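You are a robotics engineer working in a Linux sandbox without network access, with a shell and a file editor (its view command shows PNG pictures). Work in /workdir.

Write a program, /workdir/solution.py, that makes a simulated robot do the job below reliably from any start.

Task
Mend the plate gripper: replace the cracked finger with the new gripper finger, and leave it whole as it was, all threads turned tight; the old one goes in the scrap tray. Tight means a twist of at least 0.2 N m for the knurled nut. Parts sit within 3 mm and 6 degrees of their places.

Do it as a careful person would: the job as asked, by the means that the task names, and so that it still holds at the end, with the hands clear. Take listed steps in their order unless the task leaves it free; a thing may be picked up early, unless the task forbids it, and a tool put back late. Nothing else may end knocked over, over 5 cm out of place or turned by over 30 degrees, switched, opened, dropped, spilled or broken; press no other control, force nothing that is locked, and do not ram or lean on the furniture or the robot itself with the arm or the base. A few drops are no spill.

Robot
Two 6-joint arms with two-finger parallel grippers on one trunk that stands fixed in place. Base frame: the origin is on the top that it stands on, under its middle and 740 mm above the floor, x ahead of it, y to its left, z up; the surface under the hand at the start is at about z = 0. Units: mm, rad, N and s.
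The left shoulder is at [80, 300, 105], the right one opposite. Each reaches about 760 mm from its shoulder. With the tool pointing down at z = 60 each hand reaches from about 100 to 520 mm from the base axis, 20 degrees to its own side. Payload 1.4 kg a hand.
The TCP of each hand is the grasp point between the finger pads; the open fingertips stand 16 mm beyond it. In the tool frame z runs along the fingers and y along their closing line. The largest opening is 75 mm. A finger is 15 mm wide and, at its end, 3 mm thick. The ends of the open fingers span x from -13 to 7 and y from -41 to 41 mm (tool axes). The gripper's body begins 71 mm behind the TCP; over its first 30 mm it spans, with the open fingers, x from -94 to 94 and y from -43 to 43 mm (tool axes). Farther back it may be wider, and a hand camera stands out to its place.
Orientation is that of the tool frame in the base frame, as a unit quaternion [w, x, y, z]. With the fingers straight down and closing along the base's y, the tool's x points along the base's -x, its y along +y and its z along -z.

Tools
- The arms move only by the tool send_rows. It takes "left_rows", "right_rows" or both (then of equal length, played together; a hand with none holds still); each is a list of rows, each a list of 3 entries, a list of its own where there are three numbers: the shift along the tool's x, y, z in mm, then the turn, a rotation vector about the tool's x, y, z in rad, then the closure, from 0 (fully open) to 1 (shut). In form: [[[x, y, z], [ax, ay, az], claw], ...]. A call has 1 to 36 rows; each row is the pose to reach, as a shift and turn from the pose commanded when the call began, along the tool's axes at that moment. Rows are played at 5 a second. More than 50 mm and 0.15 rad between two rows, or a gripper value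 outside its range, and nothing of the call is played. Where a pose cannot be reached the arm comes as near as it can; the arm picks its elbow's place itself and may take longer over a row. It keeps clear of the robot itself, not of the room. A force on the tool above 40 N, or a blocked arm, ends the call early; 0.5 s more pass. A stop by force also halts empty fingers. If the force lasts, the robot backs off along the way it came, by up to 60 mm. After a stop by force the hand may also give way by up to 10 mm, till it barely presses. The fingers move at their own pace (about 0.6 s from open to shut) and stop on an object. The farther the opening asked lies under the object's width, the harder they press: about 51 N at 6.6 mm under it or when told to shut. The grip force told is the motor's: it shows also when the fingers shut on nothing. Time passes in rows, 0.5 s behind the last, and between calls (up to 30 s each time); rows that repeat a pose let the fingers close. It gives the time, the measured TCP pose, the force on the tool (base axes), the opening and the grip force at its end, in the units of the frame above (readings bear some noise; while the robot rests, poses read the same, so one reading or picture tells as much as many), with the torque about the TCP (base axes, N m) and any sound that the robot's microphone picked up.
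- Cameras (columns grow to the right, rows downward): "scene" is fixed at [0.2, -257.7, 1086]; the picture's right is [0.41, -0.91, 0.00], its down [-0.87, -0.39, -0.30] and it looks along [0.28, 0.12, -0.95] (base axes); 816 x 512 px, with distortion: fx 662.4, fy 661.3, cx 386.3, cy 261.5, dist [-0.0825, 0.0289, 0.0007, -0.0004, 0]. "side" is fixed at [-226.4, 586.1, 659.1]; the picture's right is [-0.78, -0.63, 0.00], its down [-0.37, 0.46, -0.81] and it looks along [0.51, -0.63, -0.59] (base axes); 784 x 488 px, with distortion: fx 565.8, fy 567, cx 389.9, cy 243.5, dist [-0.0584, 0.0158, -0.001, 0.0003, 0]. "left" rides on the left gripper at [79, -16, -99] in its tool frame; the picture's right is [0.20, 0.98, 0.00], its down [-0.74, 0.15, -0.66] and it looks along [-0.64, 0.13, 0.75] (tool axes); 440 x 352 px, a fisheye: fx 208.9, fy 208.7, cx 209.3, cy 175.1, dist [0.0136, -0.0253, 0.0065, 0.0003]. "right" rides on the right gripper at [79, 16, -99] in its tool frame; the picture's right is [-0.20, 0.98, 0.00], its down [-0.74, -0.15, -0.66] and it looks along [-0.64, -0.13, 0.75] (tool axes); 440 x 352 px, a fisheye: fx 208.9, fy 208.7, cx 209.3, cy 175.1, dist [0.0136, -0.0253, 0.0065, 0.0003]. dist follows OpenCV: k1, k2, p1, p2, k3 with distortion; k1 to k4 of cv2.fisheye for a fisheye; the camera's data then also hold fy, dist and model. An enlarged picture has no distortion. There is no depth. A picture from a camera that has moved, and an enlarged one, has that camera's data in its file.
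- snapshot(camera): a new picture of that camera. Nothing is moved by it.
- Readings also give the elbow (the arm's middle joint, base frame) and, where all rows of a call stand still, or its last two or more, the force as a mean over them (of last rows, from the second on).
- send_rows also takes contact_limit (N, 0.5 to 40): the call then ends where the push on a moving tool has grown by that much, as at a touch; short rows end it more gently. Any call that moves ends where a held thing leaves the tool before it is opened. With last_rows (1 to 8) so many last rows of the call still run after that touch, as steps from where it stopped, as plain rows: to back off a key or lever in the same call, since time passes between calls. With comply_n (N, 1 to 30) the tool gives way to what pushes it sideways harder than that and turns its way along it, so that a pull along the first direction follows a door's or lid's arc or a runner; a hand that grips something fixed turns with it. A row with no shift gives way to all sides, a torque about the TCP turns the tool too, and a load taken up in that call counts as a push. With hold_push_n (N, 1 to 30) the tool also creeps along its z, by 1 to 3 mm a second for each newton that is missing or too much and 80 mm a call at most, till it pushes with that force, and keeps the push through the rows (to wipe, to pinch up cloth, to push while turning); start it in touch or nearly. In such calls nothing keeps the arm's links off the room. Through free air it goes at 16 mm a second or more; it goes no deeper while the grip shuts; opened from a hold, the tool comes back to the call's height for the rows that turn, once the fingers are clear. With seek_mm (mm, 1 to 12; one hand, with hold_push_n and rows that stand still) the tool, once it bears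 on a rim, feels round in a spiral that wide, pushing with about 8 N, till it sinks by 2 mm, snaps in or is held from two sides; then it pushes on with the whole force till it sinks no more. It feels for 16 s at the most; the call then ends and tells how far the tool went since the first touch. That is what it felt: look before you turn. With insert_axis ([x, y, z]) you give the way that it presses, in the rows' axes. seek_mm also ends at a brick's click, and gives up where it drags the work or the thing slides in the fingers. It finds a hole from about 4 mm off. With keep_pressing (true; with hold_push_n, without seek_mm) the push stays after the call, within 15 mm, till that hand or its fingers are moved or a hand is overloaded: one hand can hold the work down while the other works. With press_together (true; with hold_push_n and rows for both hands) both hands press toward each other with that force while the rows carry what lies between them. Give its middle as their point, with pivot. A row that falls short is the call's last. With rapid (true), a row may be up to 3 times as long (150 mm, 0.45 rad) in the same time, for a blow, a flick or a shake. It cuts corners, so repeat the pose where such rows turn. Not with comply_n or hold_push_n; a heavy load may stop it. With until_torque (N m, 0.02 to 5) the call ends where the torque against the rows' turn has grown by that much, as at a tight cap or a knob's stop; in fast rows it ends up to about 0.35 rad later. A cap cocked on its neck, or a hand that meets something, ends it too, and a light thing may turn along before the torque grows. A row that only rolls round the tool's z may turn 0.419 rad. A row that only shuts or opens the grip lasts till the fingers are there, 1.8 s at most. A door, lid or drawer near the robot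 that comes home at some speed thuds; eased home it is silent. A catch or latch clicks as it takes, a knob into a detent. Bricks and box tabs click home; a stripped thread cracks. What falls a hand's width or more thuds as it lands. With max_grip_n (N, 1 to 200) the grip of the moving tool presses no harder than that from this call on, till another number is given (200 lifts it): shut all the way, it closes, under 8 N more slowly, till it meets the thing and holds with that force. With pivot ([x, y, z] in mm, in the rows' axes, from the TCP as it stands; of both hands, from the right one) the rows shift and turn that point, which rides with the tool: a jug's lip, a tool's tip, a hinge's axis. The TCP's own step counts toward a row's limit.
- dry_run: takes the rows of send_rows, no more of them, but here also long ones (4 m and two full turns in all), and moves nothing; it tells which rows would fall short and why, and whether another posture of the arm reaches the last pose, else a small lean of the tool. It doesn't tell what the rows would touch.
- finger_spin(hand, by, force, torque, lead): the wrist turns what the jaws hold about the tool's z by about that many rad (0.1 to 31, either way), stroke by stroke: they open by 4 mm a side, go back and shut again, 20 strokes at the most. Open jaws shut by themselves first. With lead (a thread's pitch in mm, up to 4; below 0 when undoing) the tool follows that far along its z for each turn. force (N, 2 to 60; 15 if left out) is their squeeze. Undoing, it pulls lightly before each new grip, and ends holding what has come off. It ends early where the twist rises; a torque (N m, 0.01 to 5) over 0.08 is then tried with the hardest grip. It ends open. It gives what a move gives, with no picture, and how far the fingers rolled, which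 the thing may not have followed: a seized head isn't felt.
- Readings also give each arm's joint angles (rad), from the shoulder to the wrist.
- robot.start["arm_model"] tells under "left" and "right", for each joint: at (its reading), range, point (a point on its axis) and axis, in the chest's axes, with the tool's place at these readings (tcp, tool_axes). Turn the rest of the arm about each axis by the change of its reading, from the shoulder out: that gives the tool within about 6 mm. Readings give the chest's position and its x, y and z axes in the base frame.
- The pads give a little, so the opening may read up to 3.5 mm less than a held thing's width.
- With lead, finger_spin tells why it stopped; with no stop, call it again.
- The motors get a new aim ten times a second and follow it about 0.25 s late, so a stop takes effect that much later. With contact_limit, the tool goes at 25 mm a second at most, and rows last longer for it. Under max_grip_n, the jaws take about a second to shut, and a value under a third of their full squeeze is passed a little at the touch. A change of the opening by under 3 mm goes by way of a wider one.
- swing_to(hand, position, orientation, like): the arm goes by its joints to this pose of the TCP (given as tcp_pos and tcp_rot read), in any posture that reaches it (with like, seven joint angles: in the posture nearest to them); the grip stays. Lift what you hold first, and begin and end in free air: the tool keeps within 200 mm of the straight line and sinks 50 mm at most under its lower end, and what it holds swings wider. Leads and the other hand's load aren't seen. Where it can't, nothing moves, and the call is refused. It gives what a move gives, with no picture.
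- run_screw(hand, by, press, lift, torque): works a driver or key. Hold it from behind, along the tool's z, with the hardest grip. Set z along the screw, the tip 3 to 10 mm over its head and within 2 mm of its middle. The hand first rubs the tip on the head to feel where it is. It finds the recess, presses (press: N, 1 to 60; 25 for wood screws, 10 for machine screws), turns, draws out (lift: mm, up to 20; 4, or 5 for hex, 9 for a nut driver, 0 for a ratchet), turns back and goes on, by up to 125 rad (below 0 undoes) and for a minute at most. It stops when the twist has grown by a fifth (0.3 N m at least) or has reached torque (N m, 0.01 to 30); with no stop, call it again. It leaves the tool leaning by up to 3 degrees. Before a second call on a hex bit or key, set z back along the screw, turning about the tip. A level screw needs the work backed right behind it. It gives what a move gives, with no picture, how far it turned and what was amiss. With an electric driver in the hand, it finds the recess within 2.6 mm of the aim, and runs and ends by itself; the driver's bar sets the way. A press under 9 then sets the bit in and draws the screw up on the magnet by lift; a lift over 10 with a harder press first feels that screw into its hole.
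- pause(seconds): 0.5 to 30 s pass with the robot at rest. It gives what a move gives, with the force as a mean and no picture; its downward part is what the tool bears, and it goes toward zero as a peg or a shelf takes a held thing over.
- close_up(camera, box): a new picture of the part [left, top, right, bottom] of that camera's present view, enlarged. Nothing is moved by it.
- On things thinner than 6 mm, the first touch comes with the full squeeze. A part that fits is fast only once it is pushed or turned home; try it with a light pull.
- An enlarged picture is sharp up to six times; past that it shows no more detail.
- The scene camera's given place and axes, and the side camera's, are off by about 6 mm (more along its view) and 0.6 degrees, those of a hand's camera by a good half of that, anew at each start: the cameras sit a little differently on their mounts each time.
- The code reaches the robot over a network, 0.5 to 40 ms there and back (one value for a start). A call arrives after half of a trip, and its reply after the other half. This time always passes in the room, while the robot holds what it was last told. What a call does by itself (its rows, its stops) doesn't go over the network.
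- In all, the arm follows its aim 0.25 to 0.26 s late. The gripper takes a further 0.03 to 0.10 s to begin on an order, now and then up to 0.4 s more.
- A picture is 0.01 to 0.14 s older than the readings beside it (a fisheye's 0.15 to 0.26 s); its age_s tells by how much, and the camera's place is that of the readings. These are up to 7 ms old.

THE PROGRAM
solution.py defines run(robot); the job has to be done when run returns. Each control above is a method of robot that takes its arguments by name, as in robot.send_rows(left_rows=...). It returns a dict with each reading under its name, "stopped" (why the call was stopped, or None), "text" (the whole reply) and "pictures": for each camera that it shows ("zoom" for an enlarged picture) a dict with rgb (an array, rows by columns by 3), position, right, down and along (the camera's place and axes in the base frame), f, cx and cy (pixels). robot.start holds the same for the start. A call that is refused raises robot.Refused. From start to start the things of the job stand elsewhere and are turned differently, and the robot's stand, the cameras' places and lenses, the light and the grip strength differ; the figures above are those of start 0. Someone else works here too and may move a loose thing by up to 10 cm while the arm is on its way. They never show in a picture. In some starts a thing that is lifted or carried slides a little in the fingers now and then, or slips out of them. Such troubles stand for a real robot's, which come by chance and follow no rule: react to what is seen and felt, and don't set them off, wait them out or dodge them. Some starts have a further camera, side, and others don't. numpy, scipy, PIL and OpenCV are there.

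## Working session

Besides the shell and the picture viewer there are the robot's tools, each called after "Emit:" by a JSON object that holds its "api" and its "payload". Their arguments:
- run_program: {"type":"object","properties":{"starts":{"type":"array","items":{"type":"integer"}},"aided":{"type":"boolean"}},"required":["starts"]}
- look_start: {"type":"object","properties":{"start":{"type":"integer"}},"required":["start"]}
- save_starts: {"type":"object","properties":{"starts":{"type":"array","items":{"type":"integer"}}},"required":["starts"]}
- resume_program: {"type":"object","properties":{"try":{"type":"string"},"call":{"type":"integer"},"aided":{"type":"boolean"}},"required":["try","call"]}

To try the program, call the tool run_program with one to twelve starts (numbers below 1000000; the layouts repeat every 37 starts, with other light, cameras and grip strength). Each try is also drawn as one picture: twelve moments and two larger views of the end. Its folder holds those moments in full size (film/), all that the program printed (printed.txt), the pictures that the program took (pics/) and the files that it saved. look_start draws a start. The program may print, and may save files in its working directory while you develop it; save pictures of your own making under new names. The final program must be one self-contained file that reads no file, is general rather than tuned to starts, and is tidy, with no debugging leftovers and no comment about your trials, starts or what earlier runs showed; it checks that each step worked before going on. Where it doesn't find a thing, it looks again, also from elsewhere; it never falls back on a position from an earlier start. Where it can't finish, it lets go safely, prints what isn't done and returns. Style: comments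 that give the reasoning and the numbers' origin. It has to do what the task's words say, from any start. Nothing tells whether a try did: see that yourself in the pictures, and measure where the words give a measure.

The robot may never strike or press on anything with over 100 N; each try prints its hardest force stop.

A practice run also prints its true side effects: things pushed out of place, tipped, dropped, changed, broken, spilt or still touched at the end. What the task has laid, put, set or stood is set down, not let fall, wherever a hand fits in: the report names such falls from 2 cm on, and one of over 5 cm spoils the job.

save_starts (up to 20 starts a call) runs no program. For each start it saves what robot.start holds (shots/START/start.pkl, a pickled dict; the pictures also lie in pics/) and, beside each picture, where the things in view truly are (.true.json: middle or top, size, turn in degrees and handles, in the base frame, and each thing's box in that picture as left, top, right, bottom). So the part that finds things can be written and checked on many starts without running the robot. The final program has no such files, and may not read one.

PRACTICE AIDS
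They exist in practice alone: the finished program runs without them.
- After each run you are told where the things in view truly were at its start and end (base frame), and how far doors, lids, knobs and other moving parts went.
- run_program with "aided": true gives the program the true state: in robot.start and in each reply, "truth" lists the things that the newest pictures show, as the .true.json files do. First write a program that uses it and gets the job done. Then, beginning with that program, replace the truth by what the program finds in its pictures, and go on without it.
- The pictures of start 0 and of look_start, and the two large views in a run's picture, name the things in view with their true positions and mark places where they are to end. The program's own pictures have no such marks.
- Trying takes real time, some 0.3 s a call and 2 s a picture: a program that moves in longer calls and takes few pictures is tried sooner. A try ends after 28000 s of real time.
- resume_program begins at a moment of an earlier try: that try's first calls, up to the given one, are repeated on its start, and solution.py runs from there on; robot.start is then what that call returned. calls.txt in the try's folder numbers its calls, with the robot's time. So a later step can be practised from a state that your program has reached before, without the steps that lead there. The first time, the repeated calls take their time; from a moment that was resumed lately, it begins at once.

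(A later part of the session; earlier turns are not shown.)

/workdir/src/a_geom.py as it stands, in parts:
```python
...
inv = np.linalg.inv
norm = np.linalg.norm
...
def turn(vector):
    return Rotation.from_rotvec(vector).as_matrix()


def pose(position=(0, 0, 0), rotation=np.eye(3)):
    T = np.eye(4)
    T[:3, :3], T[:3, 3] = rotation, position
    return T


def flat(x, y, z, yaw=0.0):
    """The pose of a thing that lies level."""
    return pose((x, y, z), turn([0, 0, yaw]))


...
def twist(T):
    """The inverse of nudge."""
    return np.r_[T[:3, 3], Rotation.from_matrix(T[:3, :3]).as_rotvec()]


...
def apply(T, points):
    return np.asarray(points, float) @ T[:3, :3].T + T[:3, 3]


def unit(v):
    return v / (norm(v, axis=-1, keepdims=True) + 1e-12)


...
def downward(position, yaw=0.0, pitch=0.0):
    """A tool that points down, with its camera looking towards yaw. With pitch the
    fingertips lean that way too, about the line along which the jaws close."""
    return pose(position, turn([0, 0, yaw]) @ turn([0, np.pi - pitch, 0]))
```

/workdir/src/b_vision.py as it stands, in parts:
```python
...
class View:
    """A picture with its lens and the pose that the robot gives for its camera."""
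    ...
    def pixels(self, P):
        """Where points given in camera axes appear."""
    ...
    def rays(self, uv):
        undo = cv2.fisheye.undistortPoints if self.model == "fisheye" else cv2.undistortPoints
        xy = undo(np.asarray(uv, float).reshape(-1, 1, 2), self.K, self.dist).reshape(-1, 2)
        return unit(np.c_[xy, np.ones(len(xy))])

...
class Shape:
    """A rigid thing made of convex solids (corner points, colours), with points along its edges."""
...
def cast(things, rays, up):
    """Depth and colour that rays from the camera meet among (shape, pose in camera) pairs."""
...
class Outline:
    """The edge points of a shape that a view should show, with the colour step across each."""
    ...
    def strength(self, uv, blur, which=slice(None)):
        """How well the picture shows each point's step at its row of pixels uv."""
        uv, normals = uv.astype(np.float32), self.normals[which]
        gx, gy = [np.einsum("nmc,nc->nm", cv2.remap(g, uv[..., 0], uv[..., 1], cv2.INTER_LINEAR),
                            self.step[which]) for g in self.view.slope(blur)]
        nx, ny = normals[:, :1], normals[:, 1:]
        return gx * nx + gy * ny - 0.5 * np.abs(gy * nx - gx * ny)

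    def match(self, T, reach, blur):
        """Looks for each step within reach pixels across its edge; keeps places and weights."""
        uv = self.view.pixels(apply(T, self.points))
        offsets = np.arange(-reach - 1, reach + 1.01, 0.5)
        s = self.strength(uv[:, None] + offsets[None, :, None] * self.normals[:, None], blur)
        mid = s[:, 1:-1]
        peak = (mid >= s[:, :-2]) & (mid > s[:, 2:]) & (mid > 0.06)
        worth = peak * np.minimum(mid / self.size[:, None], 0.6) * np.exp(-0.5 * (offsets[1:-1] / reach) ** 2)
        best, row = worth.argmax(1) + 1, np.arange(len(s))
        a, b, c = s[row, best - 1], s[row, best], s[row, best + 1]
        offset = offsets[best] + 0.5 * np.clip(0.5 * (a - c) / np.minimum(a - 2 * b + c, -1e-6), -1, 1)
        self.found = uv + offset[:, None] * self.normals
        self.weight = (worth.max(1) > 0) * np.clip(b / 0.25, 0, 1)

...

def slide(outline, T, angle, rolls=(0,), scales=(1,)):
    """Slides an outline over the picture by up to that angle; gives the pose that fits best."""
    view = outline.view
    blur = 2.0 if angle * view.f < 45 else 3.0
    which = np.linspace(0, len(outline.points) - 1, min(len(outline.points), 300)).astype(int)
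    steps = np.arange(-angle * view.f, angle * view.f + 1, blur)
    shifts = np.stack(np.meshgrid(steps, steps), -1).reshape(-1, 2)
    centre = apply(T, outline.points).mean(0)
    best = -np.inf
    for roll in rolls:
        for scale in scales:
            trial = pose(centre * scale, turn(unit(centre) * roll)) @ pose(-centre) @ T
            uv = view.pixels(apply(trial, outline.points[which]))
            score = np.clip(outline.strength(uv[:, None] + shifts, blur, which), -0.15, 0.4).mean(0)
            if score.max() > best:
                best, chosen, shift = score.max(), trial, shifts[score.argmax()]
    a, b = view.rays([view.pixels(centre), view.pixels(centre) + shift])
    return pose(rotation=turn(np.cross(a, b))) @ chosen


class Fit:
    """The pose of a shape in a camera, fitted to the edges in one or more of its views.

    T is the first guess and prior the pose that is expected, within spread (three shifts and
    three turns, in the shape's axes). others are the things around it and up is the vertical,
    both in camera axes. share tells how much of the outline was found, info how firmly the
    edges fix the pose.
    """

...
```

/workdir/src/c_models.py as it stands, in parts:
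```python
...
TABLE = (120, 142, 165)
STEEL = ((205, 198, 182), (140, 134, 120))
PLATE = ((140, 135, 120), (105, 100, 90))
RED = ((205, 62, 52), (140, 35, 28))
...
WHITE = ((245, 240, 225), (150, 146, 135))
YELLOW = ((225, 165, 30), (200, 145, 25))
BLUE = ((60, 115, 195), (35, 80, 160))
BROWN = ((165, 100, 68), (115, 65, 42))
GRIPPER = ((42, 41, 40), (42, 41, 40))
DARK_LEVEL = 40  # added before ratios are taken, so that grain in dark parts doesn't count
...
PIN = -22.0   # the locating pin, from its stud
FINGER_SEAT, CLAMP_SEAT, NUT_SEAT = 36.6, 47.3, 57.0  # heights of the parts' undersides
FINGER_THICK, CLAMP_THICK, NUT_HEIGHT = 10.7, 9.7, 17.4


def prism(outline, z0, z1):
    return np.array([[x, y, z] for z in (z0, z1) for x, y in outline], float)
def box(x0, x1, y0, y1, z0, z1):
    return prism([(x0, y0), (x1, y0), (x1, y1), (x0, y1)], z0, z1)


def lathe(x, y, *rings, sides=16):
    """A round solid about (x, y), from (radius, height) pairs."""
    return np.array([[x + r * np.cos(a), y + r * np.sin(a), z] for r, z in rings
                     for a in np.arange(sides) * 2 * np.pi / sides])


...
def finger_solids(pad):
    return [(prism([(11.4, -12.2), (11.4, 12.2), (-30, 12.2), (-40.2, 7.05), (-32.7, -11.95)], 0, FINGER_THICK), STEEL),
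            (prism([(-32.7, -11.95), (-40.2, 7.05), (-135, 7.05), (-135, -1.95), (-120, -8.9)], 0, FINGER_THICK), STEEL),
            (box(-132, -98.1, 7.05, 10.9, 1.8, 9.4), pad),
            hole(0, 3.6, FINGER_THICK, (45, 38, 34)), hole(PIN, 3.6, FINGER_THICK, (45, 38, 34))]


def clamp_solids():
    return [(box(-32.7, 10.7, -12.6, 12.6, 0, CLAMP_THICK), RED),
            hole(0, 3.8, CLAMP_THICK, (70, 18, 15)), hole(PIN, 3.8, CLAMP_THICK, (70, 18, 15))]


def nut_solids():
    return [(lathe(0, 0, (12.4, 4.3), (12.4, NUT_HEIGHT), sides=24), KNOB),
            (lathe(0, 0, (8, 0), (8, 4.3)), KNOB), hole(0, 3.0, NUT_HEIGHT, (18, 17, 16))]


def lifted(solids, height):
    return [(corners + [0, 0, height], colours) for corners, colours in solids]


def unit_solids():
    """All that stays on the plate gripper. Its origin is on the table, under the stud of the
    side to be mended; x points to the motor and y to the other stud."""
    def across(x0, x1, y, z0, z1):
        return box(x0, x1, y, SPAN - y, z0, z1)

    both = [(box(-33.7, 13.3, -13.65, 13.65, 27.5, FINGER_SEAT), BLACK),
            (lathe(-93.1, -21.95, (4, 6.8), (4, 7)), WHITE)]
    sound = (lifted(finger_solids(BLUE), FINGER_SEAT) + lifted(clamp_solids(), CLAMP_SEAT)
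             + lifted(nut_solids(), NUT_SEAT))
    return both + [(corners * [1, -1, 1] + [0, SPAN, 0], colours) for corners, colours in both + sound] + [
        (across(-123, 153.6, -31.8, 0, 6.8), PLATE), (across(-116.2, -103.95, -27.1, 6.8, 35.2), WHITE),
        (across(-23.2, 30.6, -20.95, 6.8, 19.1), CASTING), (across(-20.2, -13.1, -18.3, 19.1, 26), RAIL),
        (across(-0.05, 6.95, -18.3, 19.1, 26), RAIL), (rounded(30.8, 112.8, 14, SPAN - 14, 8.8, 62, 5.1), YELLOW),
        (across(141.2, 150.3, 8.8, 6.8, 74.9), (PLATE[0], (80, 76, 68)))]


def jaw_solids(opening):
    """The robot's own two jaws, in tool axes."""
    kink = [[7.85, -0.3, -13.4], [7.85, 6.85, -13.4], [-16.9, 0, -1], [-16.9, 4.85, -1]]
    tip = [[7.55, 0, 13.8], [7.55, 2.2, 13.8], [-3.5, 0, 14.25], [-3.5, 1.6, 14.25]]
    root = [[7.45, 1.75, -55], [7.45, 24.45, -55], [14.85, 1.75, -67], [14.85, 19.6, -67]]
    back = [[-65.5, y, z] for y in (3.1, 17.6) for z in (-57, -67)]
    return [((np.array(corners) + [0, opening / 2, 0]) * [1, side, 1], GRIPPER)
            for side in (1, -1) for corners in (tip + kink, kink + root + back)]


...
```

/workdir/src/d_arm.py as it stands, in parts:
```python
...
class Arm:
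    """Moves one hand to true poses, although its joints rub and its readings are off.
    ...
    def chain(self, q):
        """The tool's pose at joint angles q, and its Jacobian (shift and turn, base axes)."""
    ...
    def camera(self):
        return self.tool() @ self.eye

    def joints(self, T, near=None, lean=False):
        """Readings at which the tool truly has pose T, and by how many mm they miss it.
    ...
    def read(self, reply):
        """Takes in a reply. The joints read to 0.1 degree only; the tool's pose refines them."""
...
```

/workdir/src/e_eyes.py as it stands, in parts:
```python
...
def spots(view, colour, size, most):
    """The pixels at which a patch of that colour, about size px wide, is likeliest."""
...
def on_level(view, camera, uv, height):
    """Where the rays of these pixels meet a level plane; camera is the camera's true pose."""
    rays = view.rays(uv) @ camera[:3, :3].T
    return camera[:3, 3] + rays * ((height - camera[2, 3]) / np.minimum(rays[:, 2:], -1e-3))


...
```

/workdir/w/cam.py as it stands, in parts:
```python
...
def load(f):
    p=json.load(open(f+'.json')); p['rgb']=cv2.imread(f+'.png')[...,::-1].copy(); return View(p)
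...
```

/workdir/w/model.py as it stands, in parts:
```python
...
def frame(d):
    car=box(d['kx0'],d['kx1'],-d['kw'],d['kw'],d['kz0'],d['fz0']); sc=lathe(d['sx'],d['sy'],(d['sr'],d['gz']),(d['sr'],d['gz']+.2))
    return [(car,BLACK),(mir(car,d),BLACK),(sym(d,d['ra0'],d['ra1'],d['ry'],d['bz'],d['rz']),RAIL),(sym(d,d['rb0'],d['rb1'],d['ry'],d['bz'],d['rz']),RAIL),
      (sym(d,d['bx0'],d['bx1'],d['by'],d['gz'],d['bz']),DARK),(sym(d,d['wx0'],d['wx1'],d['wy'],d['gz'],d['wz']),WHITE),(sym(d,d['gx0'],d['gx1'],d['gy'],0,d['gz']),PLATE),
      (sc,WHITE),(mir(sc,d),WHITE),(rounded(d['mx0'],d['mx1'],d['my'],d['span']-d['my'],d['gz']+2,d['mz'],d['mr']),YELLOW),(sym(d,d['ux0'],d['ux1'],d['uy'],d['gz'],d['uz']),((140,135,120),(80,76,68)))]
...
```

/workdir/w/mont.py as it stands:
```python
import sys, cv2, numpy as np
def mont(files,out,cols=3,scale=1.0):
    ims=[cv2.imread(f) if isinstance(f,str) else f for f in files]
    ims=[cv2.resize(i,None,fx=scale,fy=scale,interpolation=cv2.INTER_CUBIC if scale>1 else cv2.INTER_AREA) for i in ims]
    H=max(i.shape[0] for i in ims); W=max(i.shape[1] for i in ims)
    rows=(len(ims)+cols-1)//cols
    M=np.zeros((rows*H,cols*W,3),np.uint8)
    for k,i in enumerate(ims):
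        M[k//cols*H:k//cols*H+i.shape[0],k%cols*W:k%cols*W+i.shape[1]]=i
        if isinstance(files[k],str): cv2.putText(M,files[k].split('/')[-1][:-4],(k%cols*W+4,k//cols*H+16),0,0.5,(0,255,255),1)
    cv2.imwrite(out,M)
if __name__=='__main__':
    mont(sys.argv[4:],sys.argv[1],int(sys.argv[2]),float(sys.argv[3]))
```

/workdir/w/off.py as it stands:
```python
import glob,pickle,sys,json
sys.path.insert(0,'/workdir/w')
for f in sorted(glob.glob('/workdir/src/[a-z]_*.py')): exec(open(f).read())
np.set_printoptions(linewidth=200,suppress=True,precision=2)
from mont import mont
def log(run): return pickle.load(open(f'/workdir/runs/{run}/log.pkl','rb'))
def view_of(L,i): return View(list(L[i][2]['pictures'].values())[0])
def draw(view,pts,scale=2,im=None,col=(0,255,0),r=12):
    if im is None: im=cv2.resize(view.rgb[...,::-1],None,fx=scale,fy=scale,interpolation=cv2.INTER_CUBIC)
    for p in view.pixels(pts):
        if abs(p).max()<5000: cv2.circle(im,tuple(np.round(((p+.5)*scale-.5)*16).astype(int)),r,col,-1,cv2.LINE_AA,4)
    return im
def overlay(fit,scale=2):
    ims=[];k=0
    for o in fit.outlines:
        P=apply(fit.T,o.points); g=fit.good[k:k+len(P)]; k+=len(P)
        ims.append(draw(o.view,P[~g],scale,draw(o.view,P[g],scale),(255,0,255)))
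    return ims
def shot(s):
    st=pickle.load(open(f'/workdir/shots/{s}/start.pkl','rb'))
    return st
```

View /workdir/w/m.png

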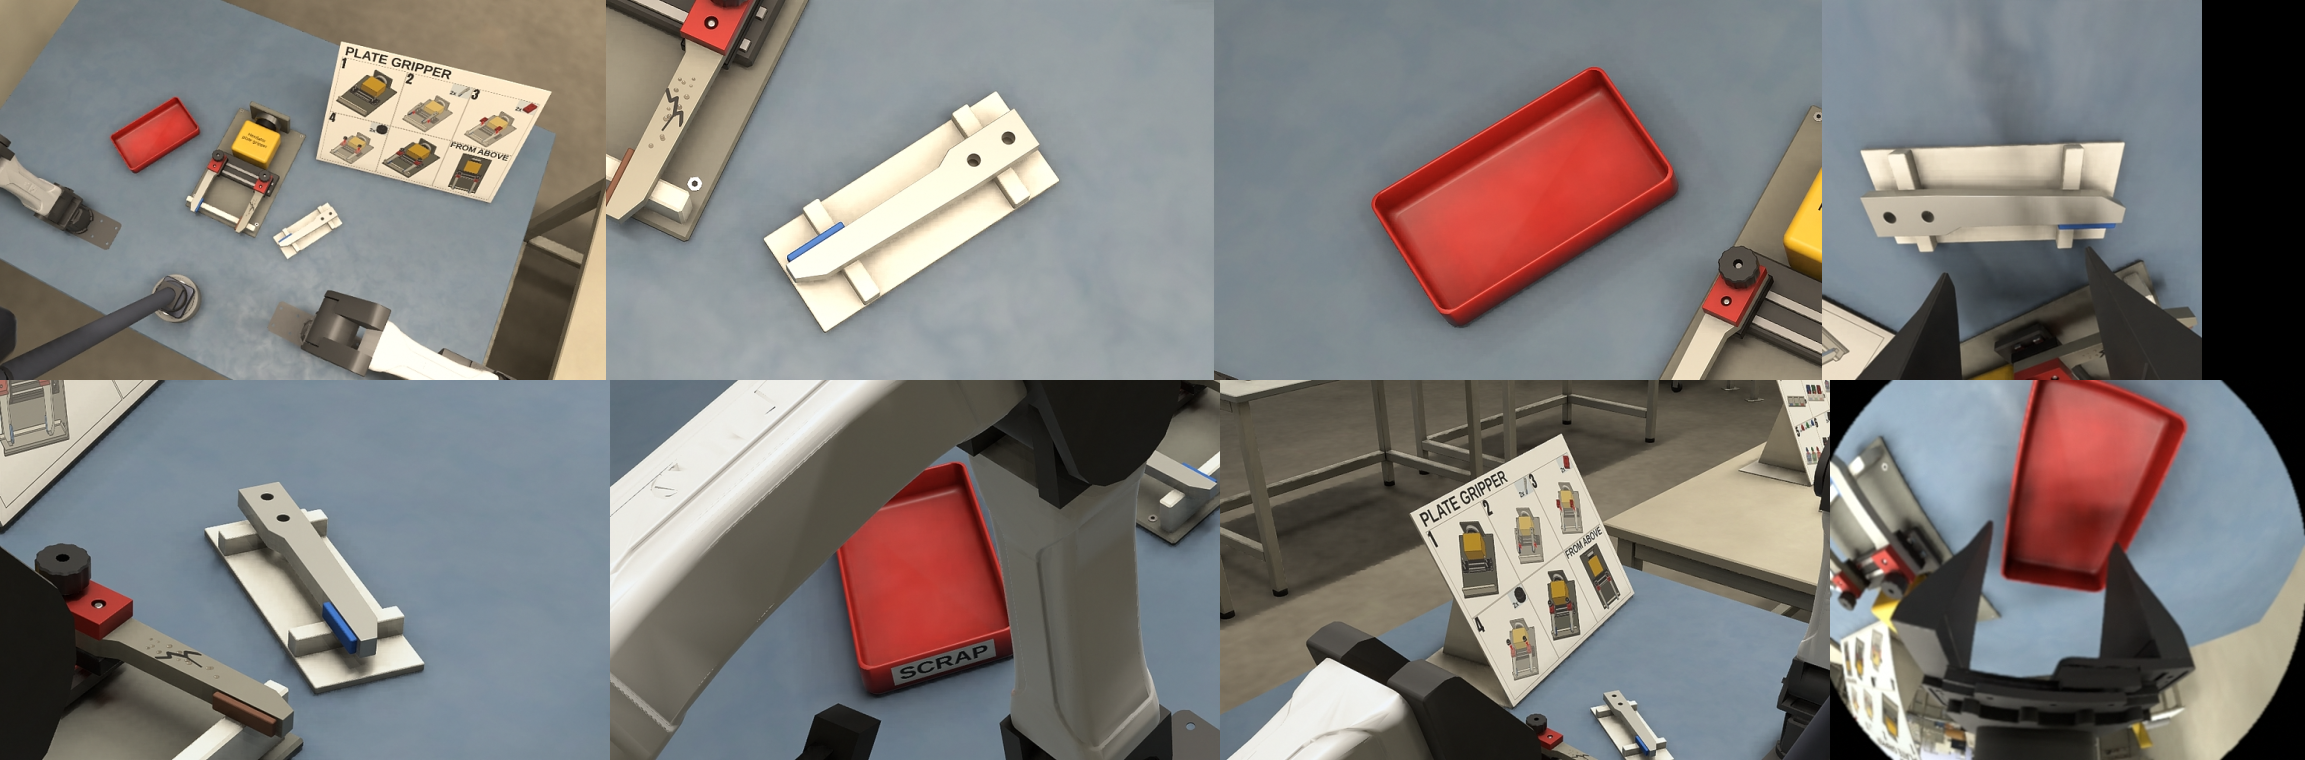

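```bash
cd /workdir && python3 - <<'E'
s=open('src/c_models.py').read()
s=s.replace('''def jaw_solids(opening):''','''def rest_solids():
    return [(box(-75, 75, -30, 30, 0, 4), WHITE)] + [(box(x - 5, x + 5, -27, 27, 4, 17), WHITE) for x in (-48, 48)]


def tray_solids():
    return [(box(-92, 92, -52, 52, 0, TRAY_FLOOR), RED)] + [
        (corners * side, RED) for side in ([1, 1, 1], [-1, -1, 1])
        for corners in (box(-92, 92, 52, 55, 0, 30), box(92, 95, -52, 52, 0, 30))]


def leaflet_solids():
    """An A3 board that leans back on a stand; x points away from the reader."""
    board = [[x, y, z] for x, z in ((-96, 2), (-93, 0), (38, 265), (41, 263)) for y in (-210, 210)]
    stand = [[x, y, z] for x, z in ((-90, 0), (96, 0), (25, 225)) for y in (-150, 150)]
    return [(np.array(board, float), (PAPER, PAPER)), (np.array(stand, float), PLATE)]


def jaw_solids(opening):''')
s=s.replace('''GRIPPER = (''','''PAPER = (235, 225, 200)
GRIPPER = (''')
s=s.replace('''FINGER_THICK, CLAMP_THICK, NUT_HEIGHT = 10.7, 9.7, 17.4
''','''FINGER_THICK, CLAMP_THICK, NUT_HEIGHT = 10.7, 9.7, 17.4
STUD_TOP, PIN_TOP = 70.0, 56.0
TRAY_FLOOR = 4.0
''')
s=s.replace('''    return both + [(corners * [1, -1, 1]''','''    pins = [(lathe(x, 0, (3, FINGER_SEAT), (3, top - 1.3), (1.8, top), sides=12), STEEL)
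            for x, top in ((0, STUD_TOP), (PIN, PIN_TOP))]
    return both + pins + [(corners * [1, -1, 1]''')
open('src/c_models.py','w').write(s)
E
cat > w/t10.py <<'E'
exec(open('/workdir/w/off.py').read())
L=log('016_start0'); P=[(i,l[0],l[1]) for i,l in enumerate(L) if l[0] in('snapshot','close_up')][-8:]; 
U=flat(318,-58,0)
full=Shape(unit_solids()+lifted(finger_solids(BROWN),FINGER_SEAT)+lifted(clamp_solids(),CLAMP_SEAT)+lifted(nut_solids(),NUT_SEAT),2)
out=[]
for grp in (P[:4],P[4:]):
    vs=[view_of(L,i) for i,_,_ in grp]
    T=inv(vs[0].pose)@U
    g=slide(Outline(vs[0],full,T,[],T[:3,2]),T,0.04)
    f=Fit(vs[:3],full,g,T,[20]*3+[.02]*3,[],T[:3,2]); print(f.share,twist(inv(T)@f.T))
    C=f.T@inv(U)
    for v,sol,W in zip(vs[1:],(rest_solids(),tray_solids(),leaflet_solids()),(flat(262,-191,0,np.radians(-32)),flat(319,237,0,np.radians(-30)),flat(559,-326,0,np.radians(10)))):
        sh=Shape(sol,2)
        if grp is not P[:4] : pass
        ff=Fit([v],sh,C@W,C@W,[5,5,.5,.002,.002,.05],[],T[:3,2]); print(ff.share,twist(inv(C@W)@ff.T))
        im=draw(v,apply(ff.T,sh.points),1,r=8)
        out.append(cv2.resize(im,None,fx=480/im.shape[0],fy=480/im.shape[0],interpolation=cv2.INTER_AREA))
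mont([out[0],out[1],out[2],out[3],out[5]],'w/m.png',3,.85)
E
python3 w/t10.py
```

```text
0.7539249146757679 [-5.14 -5.51 -2.23 -0.01  0.01 -0.01]
0.5302593659942363 [-0.32  0.71 -0.37 -0.    0.    0.  ]
0.7095588235294118 [0.21 1.02 0.58 0.   0.   0.  ]
0.6194444444444445 [ 0.57  0.37 -0.06  0.01  0.    0.  ]
0.3231184113753371 [-1.11 -0.7  -7.12  0.    0.01 -0.01]
0.5751445086705202 [ 0.47  0.17  0.2   0.   -0.    0.01]
0.42745098039215684 [-0.49  0.7   0.71 -0.    0.    0.  ]
0.33061699650756693 [ 3.8  -2.26  0.02 -0.    0.    0.  ]
```

View /workdir/w/m.png

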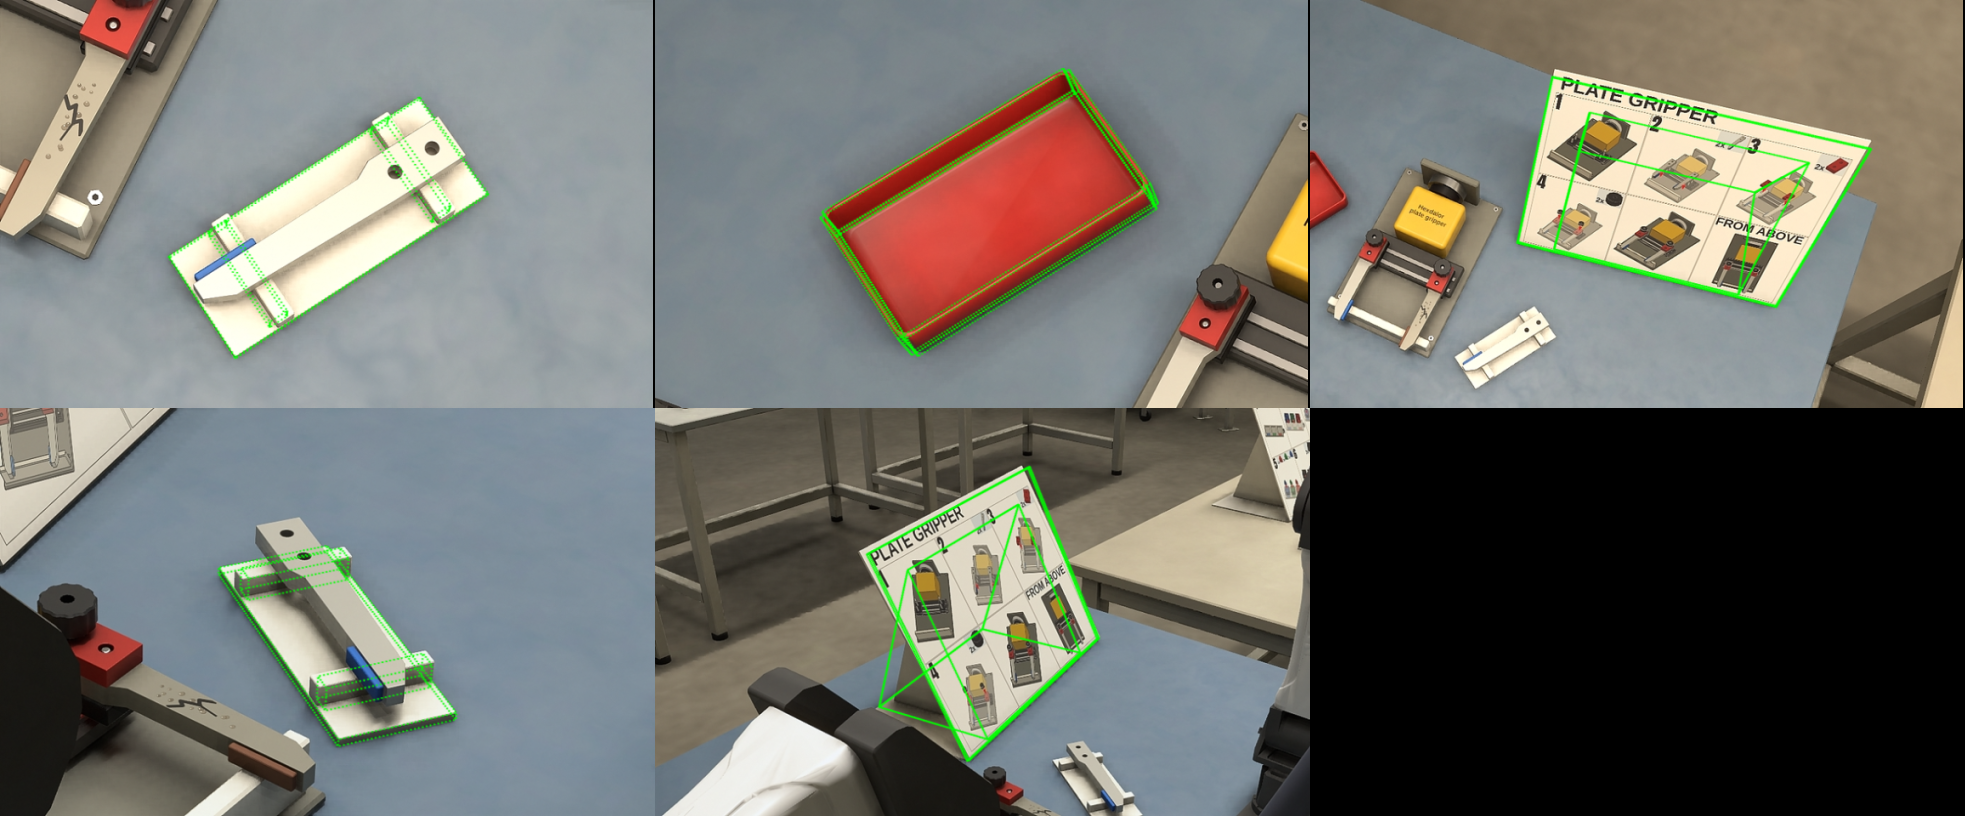

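```bash
cd /workdir && cat > w/t11.py <<'E'
exec(open('/workdir/w/off.py').read())
from scipy.optimize import minimize
L=log('016_start0'); P=[(i,l[0],l[1]) for i,l in enumerate(L) if l[0] in('snapshot','close_up')][-8:]; 
U=flat(318,-58,0)
full=Shape(unit_solids()+lifted(finger_solids(BROWN),FINGER_SEAT)+lifted(clamp_solids(),CLAMP_SEAT)+lifted(nut_solids(),NUT_SEAT),2)
G=[]
for grp in (P[:4],P[4:]):
    vs=[view_of(L,i) for i,_,_ in grp]
    T=inv(vs[0].pose)@U
    g=slide(Outline(vs[0],full,T,[],T[:3,2]),T,0.04)
    f=Fit(vs[:3],full,g,T,[20]*3+[.02]*3,[],T[:3,2]); G.append((vs,f.T@inv(U)))
def descend(make,p,k,W,steps,blur,extra=lambda p:[]):
    def score(p):
        sh=Shape(make(p),4); s=0
        for vs,C in G:
            T=C@W@flat(p['X'],p['Y'],0,p['A']/100)
            o=Outline(vs[k],sh,T,[(x,T@t) for x,t in extra(p)],T[:3,2]); uv=vs[k].pixels(apply(T,o.points))
            s+=np.clip(o.strength(uv[:,None],blur),-.1,.6).mean()
        return s
    p=dict(p,X=0,Y=0,A=0); best=score(p)
    for st in steps:
        for n in p:
            for d in (st,-st,2*st,-2*st):
                q=dict(p); q[n]+=d; s=score(q)
                if s>best: best,p=s,q
    print(best,{k:round(v,2) for k,v in p.items()})
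descend(lambda p:[(np.array([[x,y,z] for x,z in ((p['x0'],2),(p['x0']+3,0),(p['x1'],p['z1']),(p['x1']+3,p['z1']-2)) for y in (-p['w'],p['w'])],float),(PAPER,PAPER))],dict(x0=-96,x1=38,z1=265,w=210),3,flat(559,-326,0,np.radians(10)),[6,4,3,2,2,1,1,.5],2.)
fs=Shape(finger_solids(BLUE),50)
descend(lambda p:[(box(-p['l'],p['l'],-p['w'],p['w'],0,p['t']),WHITE)]+[(box(x-p['b'],x+p['b'],-p['h'],p['h'],p['t'],17),WHITE) for x in (p['x0'],p['x1'])],dict(l=75,w=30,t=4,b=5,h=27,x0=-48,x1=48),1,flat(262,-191,0,np.radians(-32)),[1.5,1,1,.5,.5,.25],1.2,lambda p:[(fs,flat(61,0,17))])
def tray(p):
    l,w,t=p['l'],p['w'],p['t']
    return [(box(-l+t,l-t,-w+t,w-t,0,4),RED)]+[(c*s,RED) for s in ([1,1,1],[-1,-1,1]) for c in (box(-l+t+5,l-t-5,w-t,w,0,p['h']),box(l-t,l,-w+t+5,w-t-5,0,p['h']))]
descend(tray,dict(l=95,w=55,t=3,h=30),2,flat(319,237,0,np.radians(-30)),[1,1,.5,.5],1.2)
E
python3 w/t11.py; python3 - <<'E'
import json,glob,numpy as np
for s in range(37):
    try: t=json.load(open(f'/workdir/shots/{s}/pics/000_scene.true.json'))
    except Exception as e:
        fs=glob.glob(f'/workdir/shots/{s}/pics/*scene.true.json')
        if not fs: continue
        t=json.load(open(fs[0]))
    t=t if isinstance(t,list) else t.get('things',t)
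    d={}
    for x in t:
        if x['name'] in('spares rest','leaflet','scrap tray') or (x['name']=='gripper finger' and x['centre'][2]<30): d[x['name']]=(*np.round(x['centre'][:2]).astype(int).tolist(),int(x['yaw']))
    print(s,d.get('gripper finger'),d.get('spares rest'),d.get('scrap tray'),d.get('leaflet'),set(x['name'] for x in t)-{'spares rest','leaflet','scrap tray','gripper finger','scrap','finger clamp','knurled nut','cracked finger'} or '')
E
```

```text
1.1595509396525507 {'x0': -94, 'x1': 50, 'z1': 268, 'w': 208.5, 'X': 0, 'Y': -0.5, 'A': 0}
1.0602341705067455 {'l': 75, 'w': 29.75, 't': 4.75, 'b': 4.0, 'h': 30.0, 'x0': -46.5, 'x1': 48.5, 'X': 0, 'Y': 0.5, 'A': 0.5}
0.541221054118135 {'l': 95, 'w': 54, 't': 3, 'h': 30.5, 'X': 0, 'Y': 2, 'A': 0.5}
0 (261, -190, -122) (262, -191, -122) (319, 237, -120) (559, -326, -80) 
1 (302, -218, -97) (304, -219, -97) (211, 155, -112) (600, -306, -93) 
2 (241, -104, -102) (242, -104, -102) (298, 275, -107) (595, -216, -96) 
3 (576, 91, 43) (575, 92, 43) (218, 27, 62) (453, 511, 32) 
4 (196, -202, -117) (197, -203, -117) (217, 131, -81) (555, -344, -78) 
5 (299, -172, -117) (301, -173, -117) (395, 192, -81) (610, -230, -84) 
6 (388, -216, -97) (390, -216, -97) (305, 167, -107) (600, -250, -85) 
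8 (296, -204, -103) (297, -204, -103) (282, 146, -96) (562, -344, -98) 
9 (192, -204, -110) (194, -205, -110) (237, 150, -83) (575, -224, -95) 
10 (221, -217, -68) (222, -216, -68) (272, 186, -73) (511, -404, -79) 
11 (114, -94, -94) (116, -95, -94) (265, 225, -92) (531, -111, -103) 
12 (226, -193, -99) (228, -193, -99) (233, 119, -76) (511, -367, -100) 
13 (194, -121, -80) (195, -121, -80) (262, 239, -74) (512, -318, -93) 
14 (220, -202, -71) (221, -202, -71) (216, 136, -84) (521, -353, -89) 
15 (237, -121, -112) (238, -121, -112) (370, 205, -86) (552, -282, -80) 
16 (270, -160, -65) (271, -160, -65) (260, 194, -89) (515, -337, -98) 
17 (244, -233, -71) (245, -232, -71) (230, 171, -125) (581, -366, -86) 
18 (165, -178, -112) (166, -179, -112) (217, 164, -115) (586, -241, -98) 
19 (227, -132, -88) (228, -132, -88) (294, 228, -100) (569, -259, -96) 
20 (278, -190, -76) (279, -190, -76) (392, 179, -92) (560, -354, -83) 
21 (312, -261, -103) (314, -261, -103) (191, 141, -60) (529, -362, -92) 
22 (275, -216, -90) (276, -216, -90) (242, 148, -76) (528, -241, -102) 
23 (211, -188, -119) (212, -189, -119) (336, 231, -57) (543, -344, -98) 
24 (199, -123, -91) (201, -123, -91) (289, 208, -113) (433, -341, -94) 
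25 (253, -221, -118) (255, -222, -118) (205, 109, -89) (576, -373, -103) 
26 (278, -243, -73) (280, -242, -73) (286, 169, -96) (541, -309, -105) 
27 (358, -111, -129) (359, -112, -129) (402, 222, -106) (613, -271, -95) 
28 (167, -82, -120) (169, -83, -120) (262, 303, -94) (453, -179, -100) 
29 (223, -211, -114) (225, -212, -114) (285, 187, -95) (553, -371, -97) 
30 (203, -166, -80) (205, -165, -80) (422, 186, -71) (512, -319, -95) 
31 (235, -153, -57) (236, -152, -57) (302, 242, -52) (582, -287, -86) 
32 (268, -183, -54) (270, -182, -54) (243, 206, -108) (610, -180, -97) 
33 (287, -182, -105) (288, -182, -105) (267, 235, -71) (560, -338, -71) 
34 (186, -193, -69) (187, -193, -69) (281, 214, -102) (454, -328, -101) 
35 (206, -119, -123) (207, -120, -123) (361, 268, -61) (509, -106, -111) 
36 (223, -233, -90) (224, -233, -90) (237, 180, -73) (451, -390, -96) 
```

```bash
cd /workdir && python3 - <<'E'
exec(open('/workdir/w/off.py').read())
import time
out=[]
for s in (0,3,11,24,22,33):
    st=shot(s); v=View(st['pictures']['scene'])
    P=np.vstack([lathe(0,0,(40,0),(40,5),(20,100),(20,200),(20,300),sides=30)]+[Shape([(box(25,95,y-100,y+100,0,10),STEEL)],4).points for y in(-300,300)])
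    im=draw(v,apply(inv(v.pose),P),1,r=12); out.append(im)
mont(out,'w/m.png',3,.7)
class R: start=shot(0)
a=Arm(R,'right'); print(a.axes,a.points,a.zero,a.low,a.high)
t=time.time()
for i in range(50): a.chain(a.q)
print((time.time()-t)/50); t=time.time()
for i in range(20): a.joints(downward([300,-50,70],.3))
print((time.time()-t)/20); t=time.time()
for i in range(20): a.joints(downward([400,150,70],.3))
print((time.time()-t)/20)
E
```

```text
[[ 0.    0.    1.  ]
 [-0.01  1.    0.  ]
 [-0.01  1.    0.  ]
 [-0.01  1.    0.  ]
 [-1.   -0.01  0.02]
 [-0.02  0.02 -1.  ]] [[  60.1 -300.    63.9]
 [  80.1 -299.8  104.8]
 [ 194.5 -298.8  342.8]
 [ 446.  -296.5  361.5]
 [ 484.4 -296.1  286.9]
 [ 444.3 -295.9  252.3]] [0.01 0.45 1.29 1.42 1.55 0.02] [-2.55 -1.5   0.55 -1.5   0.07 -2.02] [2.98 2.02 3.02 1.5  3.07 2.02]
0.0002624082565307617
0.008137857913970948
0.01115880012512207
```

View /workdir/w/m.png

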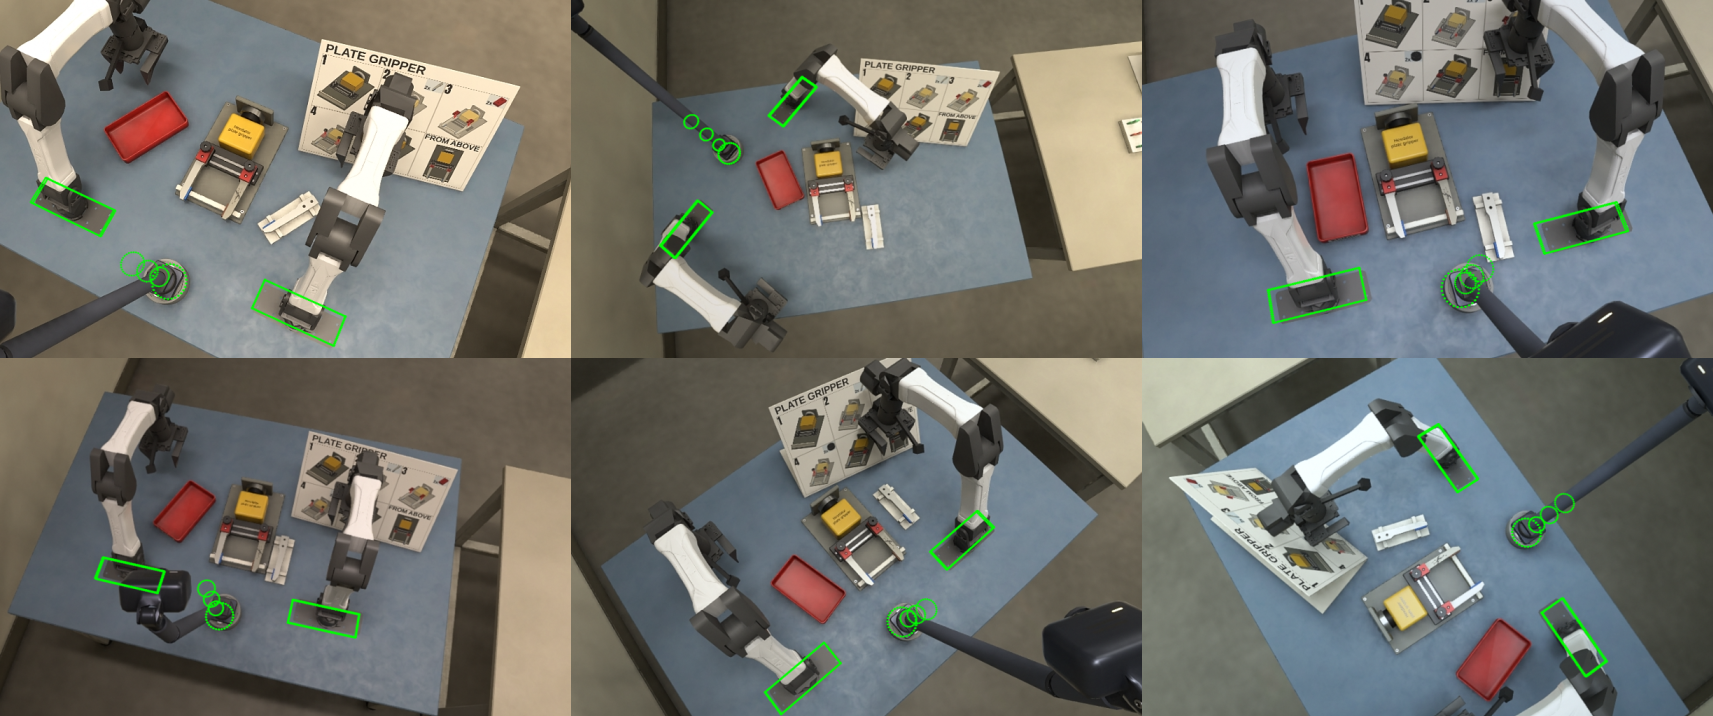

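```bash
cd /workdir && python3 - <<'E'
s=open('src/c_models.py').read()
a=s.index('def rest_solids'); b=s.index('def jaw_solids')
s=s[:a]+'''def rest_solids():
    return [(box(-75, 75, -30, 30, 0, 4.8), WHITE)] + [
        (box(x - 4, x + 4, -30, 30, 4.8, REST_TOP), WHITE) for x in (-47.5, 47.5)]


def tray_solids():
    return [(box(-92, 92, -52, 52, 0, TRAY_FLOOR), RED)] + [
        (corners * side, RED) for side in ([1, 1, 1], [-1, -1, 1])
        for corners in (box(-92, 92, 52, 55, 0, 30), box(92, 95, -52, 52, 0, 30))]


def leaflet_solids():
    """An A3 board that leans back on a stand; x points away from the reader."""
    board = [[x, y, z] for x, z in ((-94, 2), (-91, 0), (50, 267), (53, 265)) for y in (-210, 210)]
    stand = [[x, y, z] for x, z in ((-88, 0), (96, 0), (30, 215)) for y in (-150, 150)]
    return [(np.array(board, float), (PAPER, PAPER)), (np.array(stand, float), (TABLE, TABLE))]


def robot_solids():
    """The foot of the robot's post and the plates that its arms stand on, in the base frame."""
    return [(lathe(0, 0, (42, 0), (42, 30)), PLATE), (lathe(-10, 0, (32, 30), (32, 400)), GRIPPER)] + [
        solid for y in (-300, 300) for solid in ((box(25, 97, y - 100, y + 100, 0, 12), PLATE),
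                                                 (lathe(60, y, (45, 0), (45, 150)), GRIPPER))]


'''+s[b:]
s=s.replace("TRAY_FLOOR = 4.0\n","TRAY_FLOOR, REST_TOP = 4.0, 17.0\n")
open('src/c_models.py','w').write(s)

s=open('src/b_vision.py').read()
a=s.index('def slide('); b=s.index('class Fit')
s=s[:a]+'''def lattice(reach, step):
    steps = np.arange(-(reach // step), reach // step + 1) * step
    return np.stack(np.meshgrid(steps, steps), -1).reshape(-1, 2)


def slide(outline, T, angle, rolls=(0,), scales=(1,)):
    """For a camera that is turned by up to that angle: the pose whose outline fits best."""
    view = outline.view
    blur = 2.0 if angle * view.f < 45 else 3.0
    which, shifts = outline.some(300), lattice(angle * view.f, blur)
    centre = apply(T, outline.points).mean(0)
    best = -np.inf
    for roll in rolls:
        for scale in scales:
            trial = pose(centre * scale, turn(unit(centre) * roll)) @ pose(-centre) @ T
            score = outline.score(view.pixels(apply(trial, outline.points[which]))[:, None] + shifts, blur, which)
            if score.max() > best:
                best, chosen, shift = score.max(), trial, shifts[score.argmax()]
    a, b = view.rays([view.pixels(centre), view.pixels(centre) + shift])
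    return pose(rotation=turn(np.cross(a, b))) @ chosen


def sweep(outline, T, level, reach, blur):
    """For a thing that lies up to reach mm aside on a level (two axes): the best score and pose."""
    which = outline.some(120)
    shifts = lattice(reach, blur * norm(T[:3, 3]) / outline.view.f) @ level
    score = outline.score(outline.view.pixels(apply(T, outline.points[which])[:, None] + shifts), blur, which)
    return score.max(), pose(shifts[score.argmax()]) @ T


'''+s[b:]
s=s.replace('''    def match(self, T, reach, blur):''','''    def some(self, most):
        return np.linspace(0, len(self.points) - 1, min(len(self.points), most)).astype(int)

    def score(self, uv, blur, which):
        """The mean strength for each column of uv, capped so that no single edge decides."""
        return np.clip(self.strength(uv, blur, which), -0.15, 0.4).mean(0)

    def match(self, T, reach, blur):''')
open('src/b_vision.py','w').write(s)
E
cat > w/t12.py <<'E'
exec(open('/workdir/w/off.py').read())
import time
def truths(s):
    t=json.load(open(glob.glob(f'/workdir/shots/{s}/pics/*scene.true.json')[0])); t=t if isinstance(t,list) else t.get('things',t)
    d={}
    for x in t:
        if 'centre' not in x: continue
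        T=flat(*x['centre'][:2],0,np.radians(x['yaw']+90))
        n=x['name']
        if n=='gripper finger':
            if x['centre'][2]>30: continue
            n='spare'; T=T@flat(61.5,0,17)
        if n=='cracked finger': n='unit'; T=T@flat(61,0,0)
        d[n]=T
    return d
def search(view,camera,shape,anchor,points,reach,blur,others,symmetric=False):
    back=inv(camera); trials=[]
    size=norm(shape.corners[:,:2]-anchor[:2],axis=1).max()
    for point in points:
        pixel=norm(point-camera[:3,3])/view.f
        n=int(np.pi*size/(1.5*blur*pixel)/(2 if symmetric else 1))+1
        for yaw in np.arange(n)*(np.pi if symmetric else 2*np.pi)/n:
            T=back@flat(*point,yaw)@pose(-anchor)
            o=Outline(view,shape,T,others,camera[2,:3])
            if len(o.points)>10: trials.append(sweep(o,T,camera[:2,:3],reach,blur))
    trials.sort(key=lambda t:-t[0])
    fits=[Fit([view],shape,T,T,[20,20,8,.01,.01,.2],others,camera[2,:3]) for _,T in trials[:3]]
    return max(fits,key=lambda f:f.count),[round(t[0],2) for t in trials[:4]],len(trials)
whole=Shape(unit_solids()+lifted(finger_solids(BROWN),FINGER_SEAT)+lifted(clamp_solids(),CLAMP_SEAT)+lifted(nut_solids(),NUT_SEAT),10)
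lf=Shape(leaflet_solids(),12); tr=Shape(tray_solids(),5); rs=Shape(rest_solids(),4)
if __name__=='__main__':
  for s in map(int,sys.argv[1:]):
    st=shot(s); v=View(st['pictures']['scene']); C=v.pose; d=truths(s); line=f'{s:2d}'
    others=[]
    for name,sh,anchor,col,size,most,reach,blur,sym in (('unit',whole,[72,58,62],YELLOW[0],80,2,15,3,False),('scrap tray',tr,[0,0,15],RED[0],110,1,40,3,True),('leaflet',lf,[-20,0,135],PAPER,300,2,110,4,False),('spares rest',rs,[0,0,5],WHITE[0],60,4,45,2,True)):
        t=time.time(); anchor=np.array(anchor,float)
        uv=spots(v,col,size*v.f/C[2,3],40)
        P=on_level(v,C,uv,anchor[2])
        ok=np.isinf(cast(others,v.rays(uv),C[2,:3])[0])&(P[:,0]>50)&(P[:,0]<750)&(abs(P[:,1])<620)
        f,sc,n=search(v,C,sh,anchor,P[ok][:most],reach,blur,others,sym)
        T=C@f.T
        if name=='unit': C=d['unit']@inv(f.T)
        e=twist(inv(d[name])@T) if name in d else np.zeros(6); yaw=np.degrees(e[5]); yaw=(yaw+90)%180-90 if sym else yaw
        line+=f' | {name[-4:]} {norm(e[:2]):4.0f}mm {yaw:4.0f}d sh {f.share:.2f} sc {sc[0]:.2f} {time.time()-t:3.1f}s'
        others.append((sh,f.T))
    print(line,flush=True)
E
(python3 w/t12.py 0 1 2 3 4 5 6 8 9 10 11 12 13 14 15 16 17 18 > w/o1.txt 2>&1 &  python3 w/t12.py 19 20 21 22 23 24 25 26 27 28 29 30 31 32 33 34 35 36 > w/o2.txt 2>&1; wait); cat w/o1.txt w/o2.txt
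```

```text
 0 | unit    7mm   -1d sh 0.76 sc 0.16 4.0s | tray    3mm   -0d sh 0.63 sc 0.31 0.6s | flet    2mm   -0d sh 0.93 sc 0.33 2.3s | rest  174mm   32d sh 0.50 sc 0.21 1.4s
 1 | unit   22mm    0d sh 0.66 sc 0.14 2.2s | tray    6mm   -0d sh 0.95 sc 0.20 0.4s | flet    1mm   -1d sh 0.89 sc 0.27 1.2s | rest  264mm  -84d sh 0.45 sc 0.25 1.7s
 2 | unit    8mm    1d sh 0.66 sc 0.14 3.1s | tray    3mm   -0d sh 0.70 sc 0.29 0.4s | flet  644mm  -61d sh 0.37 sc 0.34 3.8s | rest    1mm    0d sh 0.83 sc 0.31 1.4s
 3 | unit    7mm   -0d sh 0.62 sc 0.08 1.9s | tray    3mm    0d sh 0.75 sc 0.19 0.3s | flet    3mm   -0d sh 0.81 sc 0.28 1.8s | rest    1mm    0d sh 1.00 sc 0.38 0.7s
Traceback (most recent call last):
  File "/workdir/w/t12.py", line 38, in <module>
    P=on_level(v,C,uv,anchor[2])
  File "<string>", line 23, in on_level
  File "<string>", line 37, in rays
cv2.error: OpenCV(4.12.0) /io/opencv/modules/calib3d/src/undistort.dispatch.cpp:347: error: (-215:Assertion failed) CV_IS_MAT(_src) && CV_IS_MAT(_dst) && (_src->rows == 1 || _src->cols == 1) && (_dst->rows == 1 || _dst->cols == 1) && _src->cols + _src->rows - 1 == _dst->rows + _dst->cols - 1 && (CV_MAT_TYPE(_src->type) == CV_32FC2 || CV_MAT_TYPE(_src->type) == CV_64FC2) && (CV_MAT_TYPE(_dst->type) == CV_32FC2 || CV_MAT_TYPE(_dst->type) == CV_64FC2) in function 'cvUndistortPointsInternal'

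19 | unit    7mm    0d sh 0.70 sc 0.16 2.7s | tray    2mm   -0d sh 0.61 sc 0.31 0.8s | flet    2mm    0d sh 0.93 sc 0.31 2.7s | rest    0mm    0d sh 0.80 sc 0.38 2.0s
20 | unit   11mm    1d sh 0.63 sc 0.09 2.4s | tray    1mm   -0d sh 0.80 sc 0.24 0.3s | flet    5mm   -0d sh 0.85 sc 0.31 1.3s | rest    0mm    0d sh 1.00 sc 0.37 0.8s
Traceback (most recent call last):
  File "/workdir/w/t12.py", line 38, in <module>
    P=on_level(v,C,uv,anchor[2])
  File "<string>", line 23, in on_level
  File "<string>", line 37, in rays
cv2.error: OpenCV(4.12.0) /io/opencv/modules/calib3d/src/undistort.dispatch.cpp:347: error: (-215:Assertion failed) CV_IS_MAT(_src) && CV_IS_MAT(_dst) && (_src->rows == 1 || _src->cols == 1) && (_dst->rows == 1 || _dst->cols == 1) && _src->cols + _src->rows - 1 == _dst->rows + _dst->cols - 1 && (CV_MAT_TYPE(_src->type) == CV_32FC2 || CV_MAT_TYPE(_src->type) == CV_64FC2) && (CV_MAT_TYPE(_dst->type) == CV_32FC2 || CV_MAT_TYPE(_dst->type) == CV_64FC2) in function 'cvUndistortPointsInternal'
```

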